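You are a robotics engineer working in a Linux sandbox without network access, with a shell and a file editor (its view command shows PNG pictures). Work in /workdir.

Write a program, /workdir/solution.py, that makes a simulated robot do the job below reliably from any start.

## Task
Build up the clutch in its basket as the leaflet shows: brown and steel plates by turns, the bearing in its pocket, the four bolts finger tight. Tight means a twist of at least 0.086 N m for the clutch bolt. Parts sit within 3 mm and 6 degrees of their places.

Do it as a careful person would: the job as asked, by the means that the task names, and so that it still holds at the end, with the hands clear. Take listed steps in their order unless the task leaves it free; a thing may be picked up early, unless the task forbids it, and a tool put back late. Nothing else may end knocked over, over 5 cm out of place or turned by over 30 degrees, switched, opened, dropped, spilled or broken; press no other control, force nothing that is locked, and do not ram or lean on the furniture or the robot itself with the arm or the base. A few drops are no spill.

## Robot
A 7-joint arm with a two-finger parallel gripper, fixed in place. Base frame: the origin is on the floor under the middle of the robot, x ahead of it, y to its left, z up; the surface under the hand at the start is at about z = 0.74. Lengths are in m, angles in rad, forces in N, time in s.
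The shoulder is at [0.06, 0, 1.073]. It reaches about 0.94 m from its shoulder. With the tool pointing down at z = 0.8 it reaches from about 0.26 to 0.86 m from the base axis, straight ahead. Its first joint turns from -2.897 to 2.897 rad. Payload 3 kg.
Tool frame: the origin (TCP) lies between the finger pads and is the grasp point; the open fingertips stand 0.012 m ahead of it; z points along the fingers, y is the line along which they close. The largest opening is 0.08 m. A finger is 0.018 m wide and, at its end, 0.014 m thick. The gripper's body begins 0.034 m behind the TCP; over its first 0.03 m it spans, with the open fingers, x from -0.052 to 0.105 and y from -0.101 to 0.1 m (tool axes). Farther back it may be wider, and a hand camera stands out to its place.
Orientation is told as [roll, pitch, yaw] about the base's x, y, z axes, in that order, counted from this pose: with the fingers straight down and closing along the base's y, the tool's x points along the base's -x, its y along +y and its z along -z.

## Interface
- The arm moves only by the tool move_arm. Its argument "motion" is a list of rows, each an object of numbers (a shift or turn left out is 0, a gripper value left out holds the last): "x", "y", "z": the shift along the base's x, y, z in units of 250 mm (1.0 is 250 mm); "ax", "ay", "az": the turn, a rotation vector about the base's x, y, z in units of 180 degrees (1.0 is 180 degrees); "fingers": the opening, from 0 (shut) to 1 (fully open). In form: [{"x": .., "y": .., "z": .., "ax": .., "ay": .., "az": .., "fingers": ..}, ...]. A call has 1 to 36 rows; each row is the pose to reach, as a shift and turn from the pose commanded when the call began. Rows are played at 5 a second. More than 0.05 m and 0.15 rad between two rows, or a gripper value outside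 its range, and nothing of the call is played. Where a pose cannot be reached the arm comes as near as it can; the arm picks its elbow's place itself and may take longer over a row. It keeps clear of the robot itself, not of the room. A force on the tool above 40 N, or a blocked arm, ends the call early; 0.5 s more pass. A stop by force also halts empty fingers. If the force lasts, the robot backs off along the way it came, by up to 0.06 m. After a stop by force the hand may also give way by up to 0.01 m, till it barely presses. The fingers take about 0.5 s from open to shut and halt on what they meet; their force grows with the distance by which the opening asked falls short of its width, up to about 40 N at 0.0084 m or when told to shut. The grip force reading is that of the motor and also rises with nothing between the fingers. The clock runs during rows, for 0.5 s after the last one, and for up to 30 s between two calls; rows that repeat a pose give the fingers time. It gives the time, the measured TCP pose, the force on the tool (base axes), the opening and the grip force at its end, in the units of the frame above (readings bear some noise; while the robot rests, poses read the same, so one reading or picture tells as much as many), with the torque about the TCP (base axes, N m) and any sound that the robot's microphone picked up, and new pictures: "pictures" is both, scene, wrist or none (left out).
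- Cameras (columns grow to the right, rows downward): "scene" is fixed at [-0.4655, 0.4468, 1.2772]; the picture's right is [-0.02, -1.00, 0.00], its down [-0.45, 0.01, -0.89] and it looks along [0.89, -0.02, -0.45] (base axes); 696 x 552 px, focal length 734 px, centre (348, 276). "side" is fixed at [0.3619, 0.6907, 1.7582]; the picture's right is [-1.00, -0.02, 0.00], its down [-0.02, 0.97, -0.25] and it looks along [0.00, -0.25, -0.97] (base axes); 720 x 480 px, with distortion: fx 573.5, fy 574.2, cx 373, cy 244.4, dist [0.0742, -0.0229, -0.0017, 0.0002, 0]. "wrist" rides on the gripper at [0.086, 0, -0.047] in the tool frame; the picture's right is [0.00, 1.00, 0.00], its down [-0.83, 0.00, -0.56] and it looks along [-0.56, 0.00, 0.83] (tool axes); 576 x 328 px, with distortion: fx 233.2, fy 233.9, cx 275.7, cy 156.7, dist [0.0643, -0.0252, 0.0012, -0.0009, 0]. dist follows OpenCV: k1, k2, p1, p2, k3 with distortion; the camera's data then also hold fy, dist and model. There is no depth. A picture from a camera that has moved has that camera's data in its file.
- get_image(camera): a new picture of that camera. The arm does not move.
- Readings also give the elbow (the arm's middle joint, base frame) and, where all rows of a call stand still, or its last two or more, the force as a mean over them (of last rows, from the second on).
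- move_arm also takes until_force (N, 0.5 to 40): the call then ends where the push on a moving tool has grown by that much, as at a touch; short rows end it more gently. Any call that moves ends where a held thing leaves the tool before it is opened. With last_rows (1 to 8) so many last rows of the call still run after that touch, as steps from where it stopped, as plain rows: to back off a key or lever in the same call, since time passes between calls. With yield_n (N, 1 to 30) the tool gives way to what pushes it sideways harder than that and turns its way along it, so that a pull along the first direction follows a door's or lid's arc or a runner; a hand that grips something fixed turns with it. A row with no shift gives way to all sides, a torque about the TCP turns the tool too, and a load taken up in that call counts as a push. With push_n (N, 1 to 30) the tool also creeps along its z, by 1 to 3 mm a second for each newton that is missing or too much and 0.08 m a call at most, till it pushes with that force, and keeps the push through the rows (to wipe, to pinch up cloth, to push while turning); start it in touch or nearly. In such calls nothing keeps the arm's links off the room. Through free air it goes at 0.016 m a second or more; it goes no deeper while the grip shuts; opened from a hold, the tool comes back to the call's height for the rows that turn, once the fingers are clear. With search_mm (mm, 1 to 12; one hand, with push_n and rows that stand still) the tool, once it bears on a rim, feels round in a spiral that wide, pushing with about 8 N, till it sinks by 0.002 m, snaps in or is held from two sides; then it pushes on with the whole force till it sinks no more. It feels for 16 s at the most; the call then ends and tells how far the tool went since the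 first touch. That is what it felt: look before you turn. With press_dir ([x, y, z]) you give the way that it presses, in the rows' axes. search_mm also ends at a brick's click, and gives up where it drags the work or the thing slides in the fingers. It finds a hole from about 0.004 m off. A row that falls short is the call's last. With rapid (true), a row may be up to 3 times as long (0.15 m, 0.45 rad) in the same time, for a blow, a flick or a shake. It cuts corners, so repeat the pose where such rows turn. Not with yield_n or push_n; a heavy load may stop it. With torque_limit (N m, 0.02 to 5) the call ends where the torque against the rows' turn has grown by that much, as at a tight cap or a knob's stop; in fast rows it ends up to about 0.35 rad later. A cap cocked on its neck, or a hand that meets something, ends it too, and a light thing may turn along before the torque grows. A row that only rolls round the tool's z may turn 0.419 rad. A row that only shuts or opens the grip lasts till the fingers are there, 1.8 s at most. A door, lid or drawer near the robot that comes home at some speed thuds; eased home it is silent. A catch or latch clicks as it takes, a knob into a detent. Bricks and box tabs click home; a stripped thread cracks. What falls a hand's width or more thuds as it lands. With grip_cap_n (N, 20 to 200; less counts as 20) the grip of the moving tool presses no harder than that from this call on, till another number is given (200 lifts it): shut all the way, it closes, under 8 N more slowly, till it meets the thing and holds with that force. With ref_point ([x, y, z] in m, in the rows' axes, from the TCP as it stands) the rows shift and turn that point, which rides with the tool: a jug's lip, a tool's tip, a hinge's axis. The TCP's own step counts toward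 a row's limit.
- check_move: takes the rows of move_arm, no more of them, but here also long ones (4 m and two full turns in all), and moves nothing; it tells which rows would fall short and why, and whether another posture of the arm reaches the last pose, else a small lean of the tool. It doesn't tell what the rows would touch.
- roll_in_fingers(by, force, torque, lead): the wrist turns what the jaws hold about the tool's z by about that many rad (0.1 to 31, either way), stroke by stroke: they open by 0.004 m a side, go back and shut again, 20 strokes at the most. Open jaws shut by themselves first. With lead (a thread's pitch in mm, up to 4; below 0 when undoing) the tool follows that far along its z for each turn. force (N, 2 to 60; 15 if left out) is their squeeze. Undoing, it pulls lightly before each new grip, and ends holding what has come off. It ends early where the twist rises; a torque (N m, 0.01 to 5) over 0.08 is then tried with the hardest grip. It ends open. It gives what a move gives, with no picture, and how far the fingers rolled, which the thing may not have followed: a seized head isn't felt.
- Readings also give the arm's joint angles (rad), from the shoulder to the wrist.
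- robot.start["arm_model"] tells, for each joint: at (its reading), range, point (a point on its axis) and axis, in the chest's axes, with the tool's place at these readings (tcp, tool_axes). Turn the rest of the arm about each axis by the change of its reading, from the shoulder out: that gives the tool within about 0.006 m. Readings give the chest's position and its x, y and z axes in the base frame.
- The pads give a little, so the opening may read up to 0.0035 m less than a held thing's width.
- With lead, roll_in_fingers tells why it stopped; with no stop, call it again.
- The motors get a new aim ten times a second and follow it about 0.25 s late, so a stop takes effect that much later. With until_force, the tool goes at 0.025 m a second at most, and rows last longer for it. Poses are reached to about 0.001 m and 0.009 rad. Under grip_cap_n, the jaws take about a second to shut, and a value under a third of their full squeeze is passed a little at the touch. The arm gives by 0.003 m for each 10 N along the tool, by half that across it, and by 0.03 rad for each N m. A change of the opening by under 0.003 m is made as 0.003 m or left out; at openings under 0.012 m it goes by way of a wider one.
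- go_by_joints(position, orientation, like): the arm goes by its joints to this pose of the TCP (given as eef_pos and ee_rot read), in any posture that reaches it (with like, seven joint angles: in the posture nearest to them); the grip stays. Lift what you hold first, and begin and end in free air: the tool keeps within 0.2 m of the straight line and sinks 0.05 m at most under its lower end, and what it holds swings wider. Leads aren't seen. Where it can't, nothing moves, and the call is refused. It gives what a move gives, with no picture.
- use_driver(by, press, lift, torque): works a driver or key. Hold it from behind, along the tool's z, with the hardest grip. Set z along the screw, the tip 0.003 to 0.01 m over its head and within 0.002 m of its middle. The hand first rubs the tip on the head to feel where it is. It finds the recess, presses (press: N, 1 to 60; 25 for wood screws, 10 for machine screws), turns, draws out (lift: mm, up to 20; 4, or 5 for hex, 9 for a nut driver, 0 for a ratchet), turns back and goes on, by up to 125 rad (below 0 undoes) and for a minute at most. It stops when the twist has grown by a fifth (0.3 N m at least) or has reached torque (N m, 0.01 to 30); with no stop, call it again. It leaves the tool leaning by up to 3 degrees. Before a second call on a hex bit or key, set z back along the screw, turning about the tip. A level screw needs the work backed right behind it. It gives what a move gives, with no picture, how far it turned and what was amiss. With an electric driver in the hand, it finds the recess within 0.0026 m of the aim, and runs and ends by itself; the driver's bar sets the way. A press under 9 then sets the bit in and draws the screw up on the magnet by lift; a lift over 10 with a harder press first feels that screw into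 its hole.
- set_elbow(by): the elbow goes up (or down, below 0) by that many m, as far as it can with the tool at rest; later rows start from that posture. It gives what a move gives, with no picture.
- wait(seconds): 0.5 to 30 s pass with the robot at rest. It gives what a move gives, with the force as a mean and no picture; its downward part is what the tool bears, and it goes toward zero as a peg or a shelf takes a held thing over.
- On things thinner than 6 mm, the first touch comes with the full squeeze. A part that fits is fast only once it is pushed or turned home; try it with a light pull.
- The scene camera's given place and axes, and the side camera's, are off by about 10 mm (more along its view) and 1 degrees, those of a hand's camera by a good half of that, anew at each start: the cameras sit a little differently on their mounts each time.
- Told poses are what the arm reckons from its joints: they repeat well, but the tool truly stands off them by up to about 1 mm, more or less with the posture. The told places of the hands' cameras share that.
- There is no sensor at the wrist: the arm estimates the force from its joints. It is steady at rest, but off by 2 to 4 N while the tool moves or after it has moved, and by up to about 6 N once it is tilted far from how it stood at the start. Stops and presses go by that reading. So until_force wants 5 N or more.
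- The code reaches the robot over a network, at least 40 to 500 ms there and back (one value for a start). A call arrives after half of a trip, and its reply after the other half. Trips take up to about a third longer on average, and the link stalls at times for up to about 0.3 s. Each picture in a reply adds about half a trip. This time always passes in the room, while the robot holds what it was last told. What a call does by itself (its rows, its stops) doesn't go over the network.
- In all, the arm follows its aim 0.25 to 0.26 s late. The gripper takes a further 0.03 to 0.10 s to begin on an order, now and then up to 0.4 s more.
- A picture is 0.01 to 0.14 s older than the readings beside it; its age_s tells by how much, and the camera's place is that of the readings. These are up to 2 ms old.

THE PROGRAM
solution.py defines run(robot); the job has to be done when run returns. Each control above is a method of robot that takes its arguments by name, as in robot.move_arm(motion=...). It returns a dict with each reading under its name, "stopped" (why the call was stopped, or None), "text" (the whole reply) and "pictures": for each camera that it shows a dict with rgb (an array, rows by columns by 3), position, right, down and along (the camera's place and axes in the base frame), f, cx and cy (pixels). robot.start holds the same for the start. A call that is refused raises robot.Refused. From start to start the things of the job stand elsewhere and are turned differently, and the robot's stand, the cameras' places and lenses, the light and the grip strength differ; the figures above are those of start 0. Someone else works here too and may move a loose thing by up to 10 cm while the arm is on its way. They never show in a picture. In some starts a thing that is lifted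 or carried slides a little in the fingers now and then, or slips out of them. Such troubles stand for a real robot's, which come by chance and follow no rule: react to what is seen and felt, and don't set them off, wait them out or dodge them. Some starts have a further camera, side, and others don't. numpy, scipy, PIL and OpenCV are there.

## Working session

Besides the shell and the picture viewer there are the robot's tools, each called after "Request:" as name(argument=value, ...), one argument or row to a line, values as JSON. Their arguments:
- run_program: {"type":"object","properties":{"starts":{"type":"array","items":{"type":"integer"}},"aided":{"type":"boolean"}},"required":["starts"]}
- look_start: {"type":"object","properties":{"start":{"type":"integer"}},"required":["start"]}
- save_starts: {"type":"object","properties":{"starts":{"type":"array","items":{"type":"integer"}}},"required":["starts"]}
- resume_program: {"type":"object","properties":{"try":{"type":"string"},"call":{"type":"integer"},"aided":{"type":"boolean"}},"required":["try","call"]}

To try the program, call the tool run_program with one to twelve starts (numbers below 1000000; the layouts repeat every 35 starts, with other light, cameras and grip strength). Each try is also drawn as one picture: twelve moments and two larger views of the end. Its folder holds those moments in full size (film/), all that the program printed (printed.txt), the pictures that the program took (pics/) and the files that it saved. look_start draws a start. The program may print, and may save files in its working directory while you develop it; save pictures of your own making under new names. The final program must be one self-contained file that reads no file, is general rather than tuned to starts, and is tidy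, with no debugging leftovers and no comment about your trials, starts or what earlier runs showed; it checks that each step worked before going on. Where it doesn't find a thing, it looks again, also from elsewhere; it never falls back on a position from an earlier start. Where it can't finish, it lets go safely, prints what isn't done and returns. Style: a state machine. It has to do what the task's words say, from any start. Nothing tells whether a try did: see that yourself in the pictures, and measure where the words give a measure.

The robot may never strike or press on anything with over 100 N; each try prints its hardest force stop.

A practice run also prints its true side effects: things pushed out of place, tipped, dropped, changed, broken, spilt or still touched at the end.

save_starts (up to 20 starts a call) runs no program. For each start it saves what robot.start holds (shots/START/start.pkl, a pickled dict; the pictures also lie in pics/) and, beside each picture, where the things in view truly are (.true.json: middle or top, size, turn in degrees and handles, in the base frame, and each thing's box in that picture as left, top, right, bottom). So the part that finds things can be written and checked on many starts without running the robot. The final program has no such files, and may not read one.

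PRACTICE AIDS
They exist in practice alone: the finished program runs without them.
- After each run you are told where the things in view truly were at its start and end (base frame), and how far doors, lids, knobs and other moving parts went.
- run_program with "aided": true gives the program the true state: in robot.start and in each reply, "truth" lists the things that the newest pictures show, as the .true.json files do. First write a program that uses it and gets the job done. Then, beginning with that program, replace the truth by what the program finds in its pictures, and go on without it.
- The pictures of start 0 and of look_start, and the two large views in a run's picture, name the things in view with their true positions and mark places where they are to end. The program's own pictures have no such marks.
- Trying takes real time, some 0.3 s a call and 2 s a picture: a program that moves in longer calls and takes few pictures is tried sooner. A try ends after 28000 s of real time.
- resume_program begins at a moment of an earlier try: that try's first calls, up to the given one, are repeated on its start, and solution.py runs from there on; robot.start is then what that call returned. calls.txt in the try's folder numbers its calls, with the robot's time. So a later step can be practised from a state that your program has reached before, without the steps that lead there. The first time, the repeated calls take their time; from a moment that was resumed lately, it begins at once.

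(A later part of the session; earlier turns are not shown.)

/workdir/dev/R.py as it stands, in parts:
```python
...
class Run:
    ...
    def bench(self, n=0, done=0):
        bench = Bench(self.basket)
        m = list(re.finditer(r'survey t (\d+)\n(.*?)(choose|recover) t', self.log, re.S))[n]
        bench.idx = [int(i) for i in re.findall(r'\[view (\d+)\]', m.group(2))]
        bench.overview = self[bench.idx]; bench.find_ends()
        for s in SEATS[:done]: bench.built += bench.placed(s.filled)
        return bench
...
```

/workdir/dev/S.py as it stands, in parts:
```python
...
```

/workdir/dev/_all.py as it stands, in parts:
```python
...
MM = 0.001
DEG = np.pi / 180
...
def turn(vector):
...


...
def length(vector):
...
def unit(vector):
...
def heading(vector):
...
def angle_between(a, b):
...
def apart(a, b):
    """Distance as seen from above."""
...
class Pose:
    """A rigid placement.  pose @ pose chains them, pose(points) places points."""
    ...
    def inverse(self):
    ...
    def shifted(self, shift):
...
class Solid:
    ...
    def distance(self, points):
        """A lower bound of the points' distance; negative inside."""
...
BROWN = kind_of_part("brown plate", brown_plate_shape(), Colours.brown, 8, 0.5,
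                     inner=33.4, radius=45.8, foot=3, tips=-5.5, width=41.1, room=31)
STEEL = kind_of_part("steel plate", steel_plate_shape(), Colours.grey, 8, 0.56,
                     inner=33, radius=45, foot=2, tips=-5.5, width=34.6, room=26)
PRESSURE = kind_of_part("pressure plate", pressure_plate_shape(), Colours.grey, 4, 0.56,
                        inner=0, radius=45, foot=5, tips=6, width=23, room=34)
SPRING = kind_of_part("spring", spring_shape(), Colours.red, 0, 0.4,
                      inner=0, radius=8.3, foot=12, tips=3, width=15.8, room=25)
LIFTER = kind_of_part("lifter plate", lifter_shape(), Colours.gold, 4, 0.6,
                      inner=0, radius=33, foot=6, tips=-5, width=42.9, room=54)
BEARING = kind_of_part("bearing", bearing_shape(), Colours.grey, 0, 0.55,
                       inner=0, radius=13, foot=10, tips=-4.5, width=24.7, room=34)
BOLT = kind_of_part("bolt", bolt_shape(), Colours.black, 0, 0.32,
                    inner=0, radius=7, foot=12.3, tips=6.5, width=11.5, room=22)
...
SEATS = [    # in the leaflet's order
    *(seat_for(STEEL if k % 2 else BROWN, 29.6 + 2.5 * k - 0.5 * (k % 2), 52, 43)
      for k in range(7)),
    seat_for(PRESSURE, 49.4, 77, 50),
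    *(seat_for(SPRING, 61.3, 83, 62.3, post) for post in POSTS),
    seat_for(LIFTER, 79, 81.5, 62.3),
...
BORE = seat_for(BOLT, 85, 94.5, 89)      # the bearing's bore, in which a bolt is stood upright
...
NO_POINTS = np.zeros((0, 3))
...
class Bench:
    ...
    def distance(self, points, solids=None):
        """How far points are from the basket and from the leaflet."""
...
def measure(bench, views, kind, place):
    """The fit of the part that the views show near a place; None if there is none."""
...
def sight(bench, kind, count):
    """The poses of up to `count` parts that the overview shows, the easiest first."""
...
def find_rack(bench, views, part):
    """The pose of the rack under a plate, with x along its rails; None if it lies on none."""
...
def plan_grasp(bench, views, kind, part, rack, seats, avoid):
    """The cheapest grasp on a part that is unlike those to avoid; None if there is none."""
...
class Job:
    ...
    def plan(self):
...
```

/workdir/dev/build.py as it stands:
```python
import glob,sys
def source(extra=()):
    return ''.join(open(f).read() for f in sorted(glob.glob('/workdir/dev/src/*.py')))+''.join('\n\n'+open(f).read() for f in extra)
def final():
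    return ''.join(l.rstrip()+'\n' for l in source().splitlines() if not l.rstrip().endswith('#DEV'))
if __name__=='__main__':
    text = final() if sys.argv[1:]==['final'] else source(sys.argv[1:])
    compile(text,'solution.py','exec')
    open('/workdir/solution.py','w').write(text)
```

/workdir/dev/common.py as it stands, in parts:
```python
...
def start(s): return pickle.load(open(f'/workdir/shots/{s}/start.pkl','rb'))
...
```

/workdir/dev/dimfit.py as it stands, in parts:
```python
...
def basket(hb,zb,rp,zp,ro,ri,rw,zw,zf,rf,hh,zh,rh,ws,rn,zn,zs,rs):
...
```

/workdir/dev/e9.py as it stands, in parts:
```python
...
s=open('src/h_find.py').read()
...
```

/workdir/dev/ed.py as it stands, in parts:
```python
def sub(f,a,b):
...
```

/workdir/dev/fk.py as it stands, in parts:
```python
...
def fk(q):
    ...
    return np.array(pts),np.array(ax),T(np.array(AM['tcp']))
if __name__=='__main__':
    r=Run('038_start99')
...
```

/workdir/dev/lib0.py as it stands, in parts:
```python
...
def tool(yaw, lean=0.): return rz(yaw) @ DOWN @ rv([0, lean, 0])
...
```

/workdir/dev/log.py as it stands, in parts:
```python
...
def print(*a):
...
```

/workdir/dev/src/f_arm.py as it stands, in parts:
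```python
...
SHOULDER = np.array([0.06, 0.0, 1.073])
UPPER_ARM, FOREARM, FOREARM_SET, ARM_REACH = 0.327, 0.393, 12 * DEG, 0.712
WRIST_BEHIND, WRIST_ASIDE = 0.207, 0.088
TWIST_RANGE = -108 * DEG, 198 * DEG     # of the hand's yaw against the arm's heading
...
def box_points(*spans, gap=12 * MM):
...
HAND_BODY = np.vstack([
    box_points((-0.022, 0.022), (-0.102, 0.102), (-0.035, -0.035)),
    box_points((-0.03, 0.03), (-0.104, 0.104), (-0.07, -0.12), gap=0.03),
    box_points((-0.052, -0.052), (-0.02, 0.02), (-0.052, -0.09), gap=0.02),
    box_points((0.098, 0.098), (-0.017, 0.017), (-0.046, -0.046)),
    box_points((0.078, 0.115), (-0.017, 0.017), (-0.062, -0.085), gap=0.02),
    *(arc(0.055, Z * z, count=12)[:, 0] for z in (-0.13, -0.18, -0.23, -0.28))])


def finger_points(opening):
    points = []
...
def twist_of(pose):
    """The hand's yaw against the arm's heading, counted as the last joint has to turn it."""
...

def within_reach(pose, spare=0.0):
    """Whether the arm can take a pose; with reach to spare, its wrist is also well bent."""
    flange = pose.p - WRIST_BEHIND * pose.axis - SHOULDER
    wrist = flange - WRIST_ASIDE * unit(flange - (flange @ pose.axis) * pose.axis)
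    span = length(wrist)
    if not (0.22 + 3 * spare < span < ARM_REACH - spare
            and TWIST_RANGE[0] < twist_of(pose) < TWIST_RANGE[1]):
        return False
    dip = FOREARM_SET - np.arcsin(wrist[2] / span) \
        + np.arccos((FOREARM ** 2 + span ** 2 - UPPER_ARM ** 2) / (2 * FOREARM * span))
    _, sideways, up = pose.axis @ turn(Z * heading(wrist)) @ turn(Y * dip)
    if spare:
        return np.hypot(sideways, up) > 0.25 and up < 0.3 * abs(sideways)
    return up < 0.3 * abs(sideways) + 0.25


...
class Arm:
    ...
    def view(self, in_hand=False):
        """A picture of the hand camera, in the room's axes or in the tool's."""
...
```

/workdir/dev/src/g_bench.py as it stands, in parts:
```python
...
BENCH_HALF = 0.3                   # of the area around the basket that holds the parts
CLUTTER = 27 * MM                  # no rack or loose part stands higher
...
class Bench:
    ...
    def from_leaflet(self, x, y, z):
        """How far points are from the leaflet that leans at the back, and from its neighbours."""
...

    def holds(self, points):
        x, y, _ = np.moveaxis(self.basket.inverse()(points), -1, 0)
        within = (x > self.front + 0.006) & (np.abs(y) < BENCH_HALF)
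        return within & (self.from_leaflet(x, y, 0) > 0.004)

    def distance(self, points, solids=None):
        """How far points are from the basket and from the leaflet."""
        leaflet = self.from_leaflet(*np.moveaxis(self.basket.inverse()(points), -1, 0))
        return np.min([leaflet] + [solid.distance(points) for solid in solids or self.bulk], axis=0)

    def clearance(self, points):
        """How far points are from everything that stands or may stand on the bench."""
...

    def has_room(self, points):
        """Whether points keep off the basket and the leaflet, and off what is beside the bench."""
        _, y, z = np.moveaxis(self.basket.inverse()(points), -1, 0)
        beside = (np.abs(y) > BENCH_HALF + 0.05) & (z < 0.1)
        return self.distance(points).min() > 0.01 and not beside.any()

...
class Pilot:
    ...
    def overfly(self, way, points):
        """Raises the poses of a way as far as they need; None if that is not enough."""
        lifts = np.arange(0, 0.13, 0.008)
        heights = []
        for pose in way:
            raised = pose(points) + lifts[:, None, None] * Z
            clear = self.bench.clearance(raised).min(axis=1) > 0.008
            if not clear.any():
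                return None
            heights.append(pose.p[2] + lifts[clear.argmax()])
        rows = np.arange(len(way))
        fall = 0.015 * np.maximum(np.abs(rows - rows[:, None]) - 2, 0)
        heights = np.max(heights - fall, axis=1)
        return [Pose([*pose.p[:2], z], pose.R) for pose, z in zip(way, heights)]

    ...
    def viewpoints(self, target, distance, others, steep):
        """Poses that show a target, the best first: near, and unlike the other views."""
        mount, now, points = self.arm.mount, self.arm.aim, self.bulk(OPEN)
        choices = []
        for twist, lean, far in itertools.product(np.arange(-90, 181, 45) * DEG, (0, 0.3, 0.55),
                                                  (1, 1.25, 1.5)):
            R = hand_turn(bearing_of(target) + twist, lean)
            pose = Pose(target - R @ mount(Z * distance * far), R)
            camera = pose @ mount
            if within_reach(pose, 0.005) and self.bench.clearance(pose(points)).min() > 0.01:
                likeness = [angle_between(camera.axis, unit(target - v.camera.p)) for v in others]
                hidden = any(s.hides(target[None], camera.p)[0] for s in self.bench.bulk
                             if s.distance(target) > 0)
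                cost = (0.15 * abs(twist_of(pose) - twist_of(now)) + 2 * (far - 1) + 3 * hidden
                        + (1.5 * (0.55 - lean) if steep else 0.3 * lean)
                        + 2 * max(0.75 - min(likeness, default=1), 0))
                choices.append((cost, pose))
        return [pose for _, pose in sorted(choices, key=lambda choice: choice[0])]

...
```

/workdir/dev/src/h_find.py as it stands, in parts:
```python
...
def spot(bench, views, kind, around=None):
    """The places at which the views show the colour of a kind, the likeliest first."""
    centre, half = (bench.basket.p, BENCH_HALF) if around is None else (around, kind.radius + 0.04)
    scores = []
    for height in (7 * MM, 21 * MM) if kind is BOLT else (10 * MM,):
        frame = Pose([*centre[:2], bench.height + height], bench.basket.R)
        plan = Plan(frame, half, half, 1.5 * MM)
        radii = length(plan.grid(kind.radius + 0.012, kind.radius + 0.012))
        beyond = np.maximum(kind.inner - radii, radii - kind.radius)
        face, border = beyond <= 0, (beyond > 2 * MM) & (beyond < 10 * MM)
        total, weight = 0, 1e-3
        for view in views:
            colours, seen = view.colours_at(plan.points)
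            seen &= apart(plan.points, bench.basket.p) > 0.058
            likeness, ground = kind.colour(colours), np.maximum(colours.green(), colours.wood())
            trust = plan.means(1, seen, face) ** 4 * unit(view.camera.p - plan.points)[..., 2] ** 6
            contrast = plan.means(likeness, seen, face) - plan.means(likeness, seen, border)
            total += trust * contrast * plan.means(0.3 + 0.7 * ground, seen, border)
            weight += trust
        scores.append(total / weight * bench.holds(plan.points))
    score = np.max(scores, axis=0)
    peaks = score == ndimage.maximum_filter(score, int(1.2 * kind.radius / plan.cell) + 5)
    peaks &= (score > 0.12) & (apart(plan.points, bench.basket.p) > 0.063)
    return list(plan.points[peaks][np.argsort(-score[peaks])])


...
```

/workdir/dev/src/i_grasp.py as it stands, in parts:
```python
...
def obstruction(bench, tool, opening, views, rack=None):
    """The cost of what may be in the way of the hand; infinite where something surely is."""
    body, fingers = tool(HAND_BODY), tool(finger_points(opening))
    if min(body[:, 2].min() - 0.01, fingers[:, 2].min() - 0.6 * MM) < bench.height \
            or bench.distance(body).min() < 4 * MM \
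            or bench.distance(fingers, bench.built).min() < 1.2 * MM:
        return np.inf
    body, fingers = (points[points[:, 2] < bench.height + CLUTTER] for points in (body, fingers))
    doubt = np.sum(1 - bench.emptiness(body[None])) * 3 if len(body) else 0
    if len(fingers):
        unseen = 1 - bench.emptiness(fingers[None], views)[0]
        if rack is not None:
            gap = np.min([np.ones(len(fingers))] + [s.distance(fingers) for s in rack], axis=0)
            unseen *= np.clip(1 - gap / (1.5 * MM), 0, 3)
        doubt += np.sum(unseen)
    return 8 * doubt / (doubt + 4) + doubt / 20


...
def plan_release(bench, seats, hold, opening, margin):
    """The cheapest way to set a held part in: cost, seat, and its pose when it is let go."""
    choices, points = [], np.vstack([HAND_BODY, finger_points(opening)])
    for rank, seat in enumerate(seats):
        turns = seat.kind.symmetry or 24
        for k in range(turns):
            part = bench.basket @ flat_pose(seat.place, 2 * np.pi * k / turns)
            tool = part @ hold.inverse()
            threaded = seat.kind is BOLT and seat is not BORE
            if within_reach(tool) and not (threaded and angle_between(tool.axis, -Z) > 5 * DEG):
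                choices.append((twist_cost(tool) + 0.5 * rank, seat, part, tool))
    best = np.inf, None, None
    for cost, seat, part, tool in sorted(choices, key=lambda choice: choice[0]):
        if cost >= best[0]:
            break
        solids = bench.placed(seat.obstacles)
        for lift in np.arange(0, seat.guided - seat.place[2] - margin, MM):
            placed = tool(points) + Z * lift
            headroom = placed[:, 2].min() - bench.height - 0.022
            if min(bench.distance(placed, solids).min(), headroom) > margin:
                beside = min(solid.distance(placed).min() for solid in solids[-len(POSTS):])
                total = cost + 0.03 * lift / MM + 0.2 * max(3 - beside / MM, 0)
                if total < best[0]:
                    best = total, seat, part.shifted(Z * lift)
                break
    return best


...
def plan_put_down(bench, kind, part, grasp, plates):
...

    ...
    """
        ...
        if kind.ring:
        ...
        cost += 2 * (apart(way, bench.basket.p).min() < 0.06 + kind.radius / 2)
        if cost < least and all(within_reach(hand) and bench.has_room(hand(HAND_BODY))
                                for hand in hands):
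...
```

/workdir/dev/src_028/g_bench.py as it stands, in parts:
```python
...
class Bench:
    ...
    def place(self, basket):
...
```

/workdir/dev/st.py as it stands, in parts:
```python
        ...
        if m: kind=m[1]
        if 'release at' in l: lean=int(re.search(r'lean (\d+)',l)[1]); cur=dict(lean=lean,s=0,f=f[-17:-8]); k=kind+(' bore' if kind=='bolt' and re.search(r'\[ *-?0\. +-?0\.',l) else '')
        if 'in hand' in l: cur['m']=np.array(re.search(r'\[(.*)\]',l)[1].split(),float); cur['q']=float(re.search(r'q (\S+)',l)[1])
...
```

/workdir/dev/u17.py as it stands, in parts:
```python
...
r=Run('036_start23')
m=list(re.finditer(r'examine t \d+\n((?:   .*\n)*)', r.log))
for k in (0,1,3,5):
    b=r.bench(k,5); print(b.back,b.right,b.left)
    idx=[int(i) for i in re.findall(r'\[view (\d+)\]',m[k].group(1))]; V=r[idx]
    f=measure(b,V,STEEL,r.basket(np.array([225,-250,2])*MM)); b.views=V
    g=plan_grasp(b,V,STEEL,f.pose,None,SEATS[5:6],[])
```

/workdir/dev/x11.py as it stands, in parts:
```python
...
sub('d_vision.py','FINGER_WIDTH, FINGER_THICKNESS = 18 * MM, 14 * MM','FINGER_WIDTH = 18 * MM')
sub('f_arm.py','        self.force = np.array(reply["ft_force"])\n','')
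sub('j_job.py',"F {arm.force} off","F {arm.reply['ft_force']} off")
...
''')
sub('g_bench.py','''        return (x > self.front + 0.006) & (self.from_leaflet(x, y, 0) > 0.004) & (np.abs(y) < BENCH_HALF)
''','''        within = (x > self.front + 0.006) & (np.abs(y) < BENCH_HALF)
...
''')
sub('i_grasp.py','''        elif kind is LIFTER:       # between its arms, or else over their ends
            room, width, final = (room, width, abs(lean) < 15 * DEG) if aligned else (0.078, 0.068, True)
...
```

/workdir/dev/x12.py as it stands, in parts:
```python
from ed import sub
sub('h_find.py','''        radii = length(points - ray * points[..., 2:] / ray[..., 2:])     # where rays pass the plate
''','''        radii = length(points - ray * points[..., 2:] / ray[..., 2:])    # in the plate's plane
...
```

```bash
cd /workdir/dev; cat > x13.py <<'EOF'
from ed import sub
sub('g_bench.py','''    def holds(self, points):
        x, y, _ = np.moveaxis(self.basket.inverse()(points), -1, 0)
        within = (x > self.front + 0.006) & (np.abs(y) < BENCH_HALF)
        return within & (self.from_leaflet(x, y, 0) > 0.004)
''','''    def holds(self, points):
        """Whether points are over the bench."""
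        x, y, _ = np.moveaxis(self.basket.inverse()(points), -1, 0)
        return (x > self.front) & (np.abs(y) < BENCH_HALF) & (self.from_leaflet(x, y, 0) > 0.004)

    def lies_behind(self, points, eye):
        """Whether points are seen against the bench, and not against the floor or the leaflet."""
        rays = points - eye
        return self.holds(eye + rays * (self.height - eye[2]) / rays[..., 2:])
''')
sub('h_find.py','''            seen &= apart(plan.points, bench.basket.p) > 0.058
''','''            seen &= apart(plan.points, bench.basket.p) > 0.058
            seen &= bench.lies_behind(plan.points, view.camera.p)
''')
# forearm
sub('f_arm.py','''def within_reach(pose, spare=0.0):
    """Whether the arm can take a pose; with reach to spare, its wrist is also well bent."""
    flange = pose.p - WRIST_BEHIND * pose.axis - SHOULDER
    wrist = flange - WRIST_ASIDE * unit(flange - (flange @ pose.axis) * pose.axis)
    span = length(wrist)
    if not (0.22 + 3 * spare < span < ARM_REACH - spare
            and TWIST_RANGE[0] < twist_of(pose) < TWIST_RANGE[1]):
        return False
    dip = FOREARM_SET - np.arcsin(wrist[2] / span) \\
        + np.arccos((FOREARM ** 2 + span ** 2 - UPPER_ARM ** 2) / (2 * FOREARM * span))
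    _, sideways, up = pose.axis @ turn(Z * heading(wrist)) @ turn(Y * dip)
''','''def wrist_of(pose):
    """The wrist that goes with a pose of the hand, with its x along the forearm."""
    flange = pose.p - WRIST_BEHIND * pose.axis - SHOULDER
    wrist = flange - WRIST_ASIDE * unit(flange - (flange @ pose.axis) * pose.axis)
    span = length(wrist)
    bend = (FOREARM ** 2 + span ** 2 - UPPER_ARM ** 2) / (2 * FOREARM * span)
    dip = FOREARM_SET - np.arcsin(wrist[2] / span) + np.arccos(np.clip(bend, -1, 1))
    return Pose(SHOULDER + wrist, turn(Z * heading(wrist)) @ turn(Y * dip))


def with_forearm(pose, points=HAND_BODY):
    """Points of the hand at a pose, and where the forearm's underside may then be."""
    wrist = wrist_of(pose)
    along = wrist.R[:, 0]
    middles = wrist.p + FOREARM_MIDDLES @ [along, unit(np.cross(along, pose.axis))]
    return np.vstack([pose(points), *(middle + FOREARM_UNDERSIDE for middle in middles)])


def within_reach(pose, spare=0.0):
    """Whether the arm can take a pose; with reach to spare, its wrist is also well bent."""
    wrist = wrist_of(pose)
    if not (0.22 + 3 * spare < length(wrist.p - SHOULDER) < ARM_REACH - spare
            and TWIST_RANGE[0] < twist_of(pose) < TWIST_RANGE[1]):
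        return False
    _, sideways, up = pose.axis @ wrist.R
''')
sub('f_arm.py','''for z in (-0.13, -0.18, -0.23, -0.28))])
''','''for z in (-0.13, -0.18, -0.23, -0.28))])
FOREARM_MIDDLES = np.array([[0, 0], [0, 0.13], [-0.1, 0.09], [-0.2, 0]])   # it bulges to the left
FOREARM_UNDERSIDE = box_points((-0.04, 0.04), (-0.04, 0.04), (-0.05, -0.05), gap=0.04)
''')
sub('g_bench.py','raised = pose(points) + lifts','raised = with_forearm(pose, points) + lifts')
sub('g_bench.py','''            if within_reach(pose, 0.005) and self.bench.clearance(pose(points)).min() > 0.01:
''','''            if within_reach(pose, 0.005) \\
                    and self.bench.clearance(with_forearm(pose, points)).min() > 0.01:
''')
sub('i_grasp.py','body, fingers = tool(HAND_BODY), tool(finger_points(opening))','body, fingers = with_forearm(tool), tool(finger_points(opening))')
sub('i_grasp.py','''        solids = bench.placed(seat.obstacles)
        for lift in np.arange(0, seat.guided - seat.place[2] - margin, MM):
            placed = tool(points) + Z * lift
''','''        solids, lowest = bench.placed(seat.obstacles), with_forearm(tool, points)
        for lift in np.arange(0, seat.guided - seat.place[2] - margin, MM):
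            placed = lowest + Z * lift
''')
sub('i_grasp.py','bench.has_room(hand(HAND_BODY))','bench.has_room(with_forearm(hand))')
sub('i_grasp.py','''    body, fingers = (points[points[:, 2] < bench.height + CLUTTER] for points in (body, fingers))
''','''    body, fingers = (points[bench.among_things(points)] for points in (body, fingers))
''')
sub('g_bench.py','''    def has_room(self, points):
''','''    def among_things(self, points):
        """Whether points are where racks and loose parts may be."""
        x, _, z = np.moveaxis(self.basket.inverse()(points), -1, 0)
        return (x > self.front) & (z < CLUTTER)

    def has_room(self, points):
''')
EOF
python3 x13.py; time timeout 560 python3 y3.py after.pkl '028_*' '029_*' '033_*' 038_start101
```

```text
brown plate runs 32 missed 0 beyond7 0 mean n 9.8 mean worst rank 3.00
steel plate runs 32 missed 0 beyond7 0 mean n 12.3 mean worst rank 2.00
pressure plate runs 32 missed 0 beyond7 0 mean n 5.1 mean worst rank 0.00
spring runs 32 missed 0 beyond7 0 mean n 4.0 mean worst rank 3.00
lifter plate runs 32 missed 0 beyond7 0 mean n 1.0 mean worst rank 0.00
bearing runs 33 missed 0 beyond7 0 mean n 68.8 mean worst rank 0.00
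bolt runs 32 missed 0 beyond7 0 mean n 15.2 mean worst rank 2.56
[]
real	4m34.988s
user	4m31.330s
sys	0m8.615s
```

```bash
cd /workdir/dev; cat > y4.py <<'EOF'
from R import *
import io,contextlib
for name in sum((runs(p) for p in sys.argv[1:]),[]):
    r=Run(name)
    for n in range(min(2,len(re.findall('survey t',r.log)))):
        b=r.bench(n); f=io.StringIO()
        with contextlib.redirect_stdout(f): S=sight(b,BEARING,3)
        L=[l.split('q ')[1] for l in f.getvalue().splitlines() if float(l.split('q ')[1][:4])>0.5]
        print(name,n,len(S),[re.sub(' +',' ',l) for l in L])
EOF
time timeout 560 python3 y4.py '038_*'
```

```text
038_start100 0 1 ['0.92 at [-139.35 -85.44 9.29] tilt 0.1']
038_start101 0 0 ['0.52 at [-233.83 -175.92 9.47] tilt 0.0']
038_start101 1 1 ['0.73 at [-237.05 -176.13 9.29] tilt 0.1']
038_start102 0 2 ['0.91 at [-162.62 -90.41 10.11] tilt 0.1', '0.69 at [ 96.49 -211.39 12.96] tilt 92.5', '0.53 at [ 85.88 -247.49 12.98] tilt 90.6']
038_start104 0 1 ['0.92 at [-147.87 -106.16 8.97] tilt 0.1']
038_start107 0 3 ['0.91 at [-118.66 -99.12 9.48] tilt 0.0', '0.73 at [ 112.98 -210.58 12.99] tilt 87.8', '0.56 at [-115.02 -220.41 13.78] tilt 92.3', '0.54 at [ -61.18 -194. 13.02] tilt 87.0', '0.70 at [ 101.53 -232.98 12.99] tilt 89.9']
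038_start110 0 2 ['0.91 at [-138.58 -83.05 9.5 ] tilt 0.1', '0.68 at [ 110.38 -207.89 12.97] tilt 92.5']
038_start111 0 1 ['0.91 at [-197.68 -85.54 9.5 ] tilt 0.1']
038_start112 0 2 ['0.91 at [-156.34 -137.4 9.83] tilt 0.0', '0.60 at [ 103.59 -231.82 12.92] tilt 87.6']
038_start93 0 1 ['0.93 at [-189.98 -121.91 8.93] tilt 0.1', '0.51 at [-113.2 -196.91 13.03] tilt 91.3']
038_start93 1 1 ['0.59 at [ 228.64 -139.41 18.37] tilt 21.2']
038_start96 0 1 ['0.91 at [-188.81 -113.96 9.54] tilt 0.1', '0.51 at [ 224.27 -153.78 13.01] tilt 88.0']
038_start98 0 2 ['0.92 at [-158.99 -100.01 9.42] tilt 0.1', '0.57 at [ 209.36 -246.57 12.94] tilt 92.1']
038_start98 1 1 ['0.89 at [-205.05 -163.64 10.28] tilt 0.1', '0.55 at [ 223.21 -159.91 10.54] tilt 22.0', '0.54 at [ 227.73 -112.45 11.08] tilt 21.8']
038_start99 0 2 ['0.90 at [-195.46 -127.27 9.54] tilt 0.1', '0.74 at [ 81.8 -214.08 12.97] tilt 92.0']
038_start99 1 1 ['0.83 at [-195.11 -127.41 9.59] tilt 0.1']
real	0m46.727s
user	0m46.324s
sys	0m1.180s
```

```bash
cd /workdir/dev; cat > y5.py <<'EOF'
from fk import *
r=Run('038_start101'); b=r.bench(7,13); V=r[[222,223]]
fit=measure(b,V,BEARING,r.basket(np.array([-237,-176,10.])*MM))
g=plan_grasp(b,V,BEARING,fit.pose,None,[SEATS[13]],[])
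r=Run('038_start99'); i=min(range(len(r.L)),key=lambda i:abs(r.L[i]['t']-1340.8)); b=r.bench(2,17); V=r[[i-3,i-2,i-1]]
fit=measure(b,V,BOLT,r.basket(np.array([140,-148,7.])*MM))
g=plan_grasp(b,V,BOLT,fit.pose,None,[SEATS[17],BORE],[])
n=0
for name in runs('038_*')+runs('033_*')+runs('029_*'):
    r=Run(name); b=r.bench(0)
    for m in re.finditer(r'\[view (\d+)\]\n   hover q',r.log):
        L=r.L[int(m.group(1))]; pose=Pose(L['p'],L['R']); n+=1
        drop=min(pose(finger_points(L['w']))[:,2].min()-b.height-1.5*MM,0.035); tool=pose.shifted(-Z*drop)
        F=with_forearm(tool,NO_POINTS); d=b.distance(F).min(); h=F[:,2].min()-b.height
        if d<0.012 or h<0.04:
            P,A,_=fk(L['q']); c=P[5]+A[5]*.13
            print(name,m.group(1),'d %.0f h %.0f'%(d*1e3,h*1e3),'lean %.0f twist %.0f'%(angle_between(pose.axis,-Z)/DEG,twist_of(pose)/DEG),'W',r.basket.inverse()(P[5]-Z*drop)*1e3,'bulge',r.basket.inverse()(c-Z*drop)*1e3)
    for m in re.finditer(r'check_hold t \d+\n   \[view (\d+)\]',r.log):
        L=r.L[int(m.group(1))]; pose=Pose(L['p'],L['R']); n+=1
        tool=pose.shifted(-Z*0.02); F=with_forearm(tool,NO_POINTS); d=b.distance(F).min(); h=F[:,2].min()-b.height
        if d<0.012 or h<0.04: print('set',name,m.group(1),'d %.0f h %.0f'%(d*1e3,h*1e3),'lean %.0f twist %.0f'%(angle_between(pose.axis,-Z)/DEG,twist_of(pose)/DEG))
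print(n)
EOF
time timeout 560 python3 y5.py
```

```text
   measure bearing q 0.81 at [-237.12 -176.32    9.72] tilt 0.2
   grasp cost 0.52 own 0.35 final True twist 131 lean 10 r 362 yaw 124 room 34 obstruction 0.00 tips 5.2
   measure bolt q 0.49 at [ 140.19 -148.      7.39] tilt 101.0
   grasp cost 4.72 own 1.65 final False twist 5 lean 20 r 840 yaw -2 room 29 obstruction 0.00 tips 1.5
038_start99 157 d -15 h 35 lean 38 twist 125 W [  0.84 -73.24 181.53] bulge [-53.69  13.72 101.76]
038_start99 168 d -9 h 59 lean 30 twist 140 W [  -9.39 -108.94  184.5 ] bulge [-56.93  -5.11 122.4 ]
033_start16 54 d 51 h 13 lean 38 twist 162 W [-45.45 104.62 150.67] bulge [-132.13  174.03   83.08]
033_start16 238 d -0 h 59 lean 30 twist 156 W [ -16.95 -117.59  175.32] bulge [-79.8  -18.99 118.53]
033_start19 129 d 77 h 30 lean 38 twist 133 W [  5.23 153.1  177.09] bulge [-83.5  205.49  97.84]
033_start21 48 d -23 h 67 lean 29 twist 164 W [ -39.04 -189.65  175.74] bulge [-38.94 -69.92 125.12]
033_start25 45 d 26 h 38 lean 33 twist 160 W [ -39.32 -232.01  180.05] bulge [ -82.26 -130.    111.88]
029_start16 54 d 53 h -28 lean 45 twist 159 W [-48.51 139.17 141.39] bulge [-134.32  182.07   53.67]
029_start21 49 d -35 h 9 lean 45 twist 141 W [   8.32 -115.24  169.56] bulge [-24.43 -29.46  77.55]
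029_start28 45 d 6 h 96 lean 23 twist 168 W [ -31.68 -167.01  182.12] bulge [-42.75 -42.4  146.76]
1330
real	0m11.476s
user	0m11.332s
sys	0m0.871s
```

```bash
cd /workdir/dev; cat > replan.py <<'EOF'
from R import *
import io,contextlib
KINDS={k.name:k for k in (BROWN,STEEL,PRESSURE,SPRING,LIFTER,BEARING,BOLT)}
def cases(r):
    pat=r'examine t \d+\n((?:   \[(?:t|view) [^\n]*\n)+)(?:   pocket[^\n]*\n)*   measure ([a-z ]+) q [\d.]+ at \[([^\]]*)\][^\n]*\nplan t \d+\n(?:   rack[^\n]*\n)?(   grasp cost[^\n]*)'
    for m in re.finditer(pat,r.log):
        yield [int(i) for i in re.findall(r'\[view (\d+)\]',m.group(1))],KINDS[m.group(2)],np.array(m.group(3).split(),float),m.group(4),len(re.findall('survey t',r.log[:m.start()]))-1
def replan(r,idx,kind,p,n):
    done=next(k for k,s in enumerate(SEATS) if s.kind is kind); b=r.bench(n,done); V=r[idx]; b.views=V
    f=io.StringIO()
    with contextlib.redirect_stdout(f):
        fit=measure(b,V,kind,r.basket(p*MM))
        if fit is None: return 'NO FIT',None
        rack=find_rack(b,V,fit.pose) if kind.ring else None
        seats=[SEATS[done],BORE] if kind is BOLT else [s for s in SEATS if s.kind is kind] if kind is SPRING else [SEATS[done]]
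        g=plan_grasp(b,V,kind,fit.pose,rack,seats,[])
    return (f.getvalue().splitlines()[-1] if g else 'NO GRASP'),(b,fit,g,rack)
if __name__=='__main__':
    for name in sum((runs(p) for p in sys.argv[2:]),[]):
        r=Run(name)
        for idx,kind,p,old,n in cases(r):
            if float(re.search(r'lean (\d+)',old).group(1))>=float(sys.argv[1]):
                new,_=replan(r,idx,kind,p,n)
                if new.split('own')[-1]!=old.split('own')[-1]:
                    a,c=[re.search(r'cost ([\d.]+)',x) for x in (old,new)]
                    if not c or abs(float(a.group(1))-float(c.group(1)))>0.25: print(name,idx,kind.name,p,'\n ',old[8:],'\n ',new[8:] if c else new)
EOF
time timeout 570 python3 replan.py 22 '029_*' '033_*' '038_*' | cut -c1-150
```

```text
029_start16 [52, 53] brown plate [121.07 222.05  13.28] 
   cost 9.79 own 1.57 final False twist 159 lean 45 r 870 yaw 180 room 31 obstruction 5.02 tips 7.7 
   cost 8.97 own 1.65 final False twist 162 lean 30 r 858 yaw 180 room 26 obstruction 4.12 tips 7.7
029_start22 [142, 143] lifter plate [-86.71 140.09   0.2 ] 
   cost 6.94 own 3.74 final False twist 161 lean 25 r 541 yaw -162 room 28 obstruction 0.00 tips 1.4 
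   cost 6.51 own 3.38 final False twist 118 lean 20 r 570 yaw 153 room 64 obstruction 0.00 tips 1.4
029_start22 [250, 251] lifter plate [-88.8  152.42  -0.03] 
   cost 11.90 own 3.74 final False twist 112 lean 25 r 560 yaw 151 room 28 obstruction 5.05 tips 1.2 
   cost 9.89 own 3.65 final False twist 24 lean 25 r 570 yaw 61 room 78 obstruction 2.71 tips 1.1
029_start22 [408, 409] lifter plate [-176.79  -78.82    0.67] 
   cost 11.80 own 3.74 final False twist 126 lean 25 r 370 yaw 145 room 28 obstruction 4.92 tips 1.9 
   cost 6.46 own 3.39 final False twist 86 lean 20 r 383 yaw 100 room 64 obstruction 0.00 tips 1.9
029_start28 [43, 44] steel plate [ 117.79 -200.3     8.03] 
   cost 5.44 own 2.22 final False twist 168 lean 23 r 841 yaw 154 room 26 obstruction 0.00 tips 2.8 
   cost 4.90 own 1.65 final False twist 187 lean 22 r 836 yaw 175 room 23 obstruction 0.00 tips 2.4
033_start16 [52, 53] brown plate [120.67 222.2   13.34] 
   cost 8.63 own 1.93 final False twist 162 lean 38 r 857 yaw 180 room 26 obstruction 3.50 tips 7.8 
   cost 8.90 own 1.65 final False twist 162 lean 30 r 858 yaw 180 room 26 obstruction 4.05 tips 7.8
033_start16 [236, 237] bolt [ 146.71 -110.27    6.93] 
   cost 3.72 own 0.52 final False twist 156 lean 30 r 839 yaw 154 room 21 obstruction 0.00 tips 1.5 
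   cost 4.00 own 0.75 final False twist 155 lean 20 r 834 yaw 154 room 21 obstruction 0.06 tips 1.5
038_start99 [154, 155, 156] bolt [ 140.18 -147.97    7.39] 
   cost 4.30 own 0.66 final False twist 125 lean 38 r 840 yaw 118 room 21 obstruction 0.00 tips 1.5 
   cost 4.72 own 1.65 final False twist 6 lean 20 r 840 yaw -2 room 29 obstruction 0.00 tips 1.5
038_start99 [165, 166, 167] bolt [ 140.24 -148.03    7.39] 
   cost 4.32 own 1.15 final False twist 140 lean 30 r 840 yaw 133 room 22 obstruction 0.00 tips 1.5 
   cost 4.72 own 1.65 final False twist 5 lean 20 r 840 yaw -2 room 29 obstruction 0.00 tips 1.5
real	0m41.384s
user	0m41.083s
sys	0m0.793s
```

```bash
cd /workdir/dev; python3 build.py log.py; cp -r src src_039
```

```text
(no output)
```

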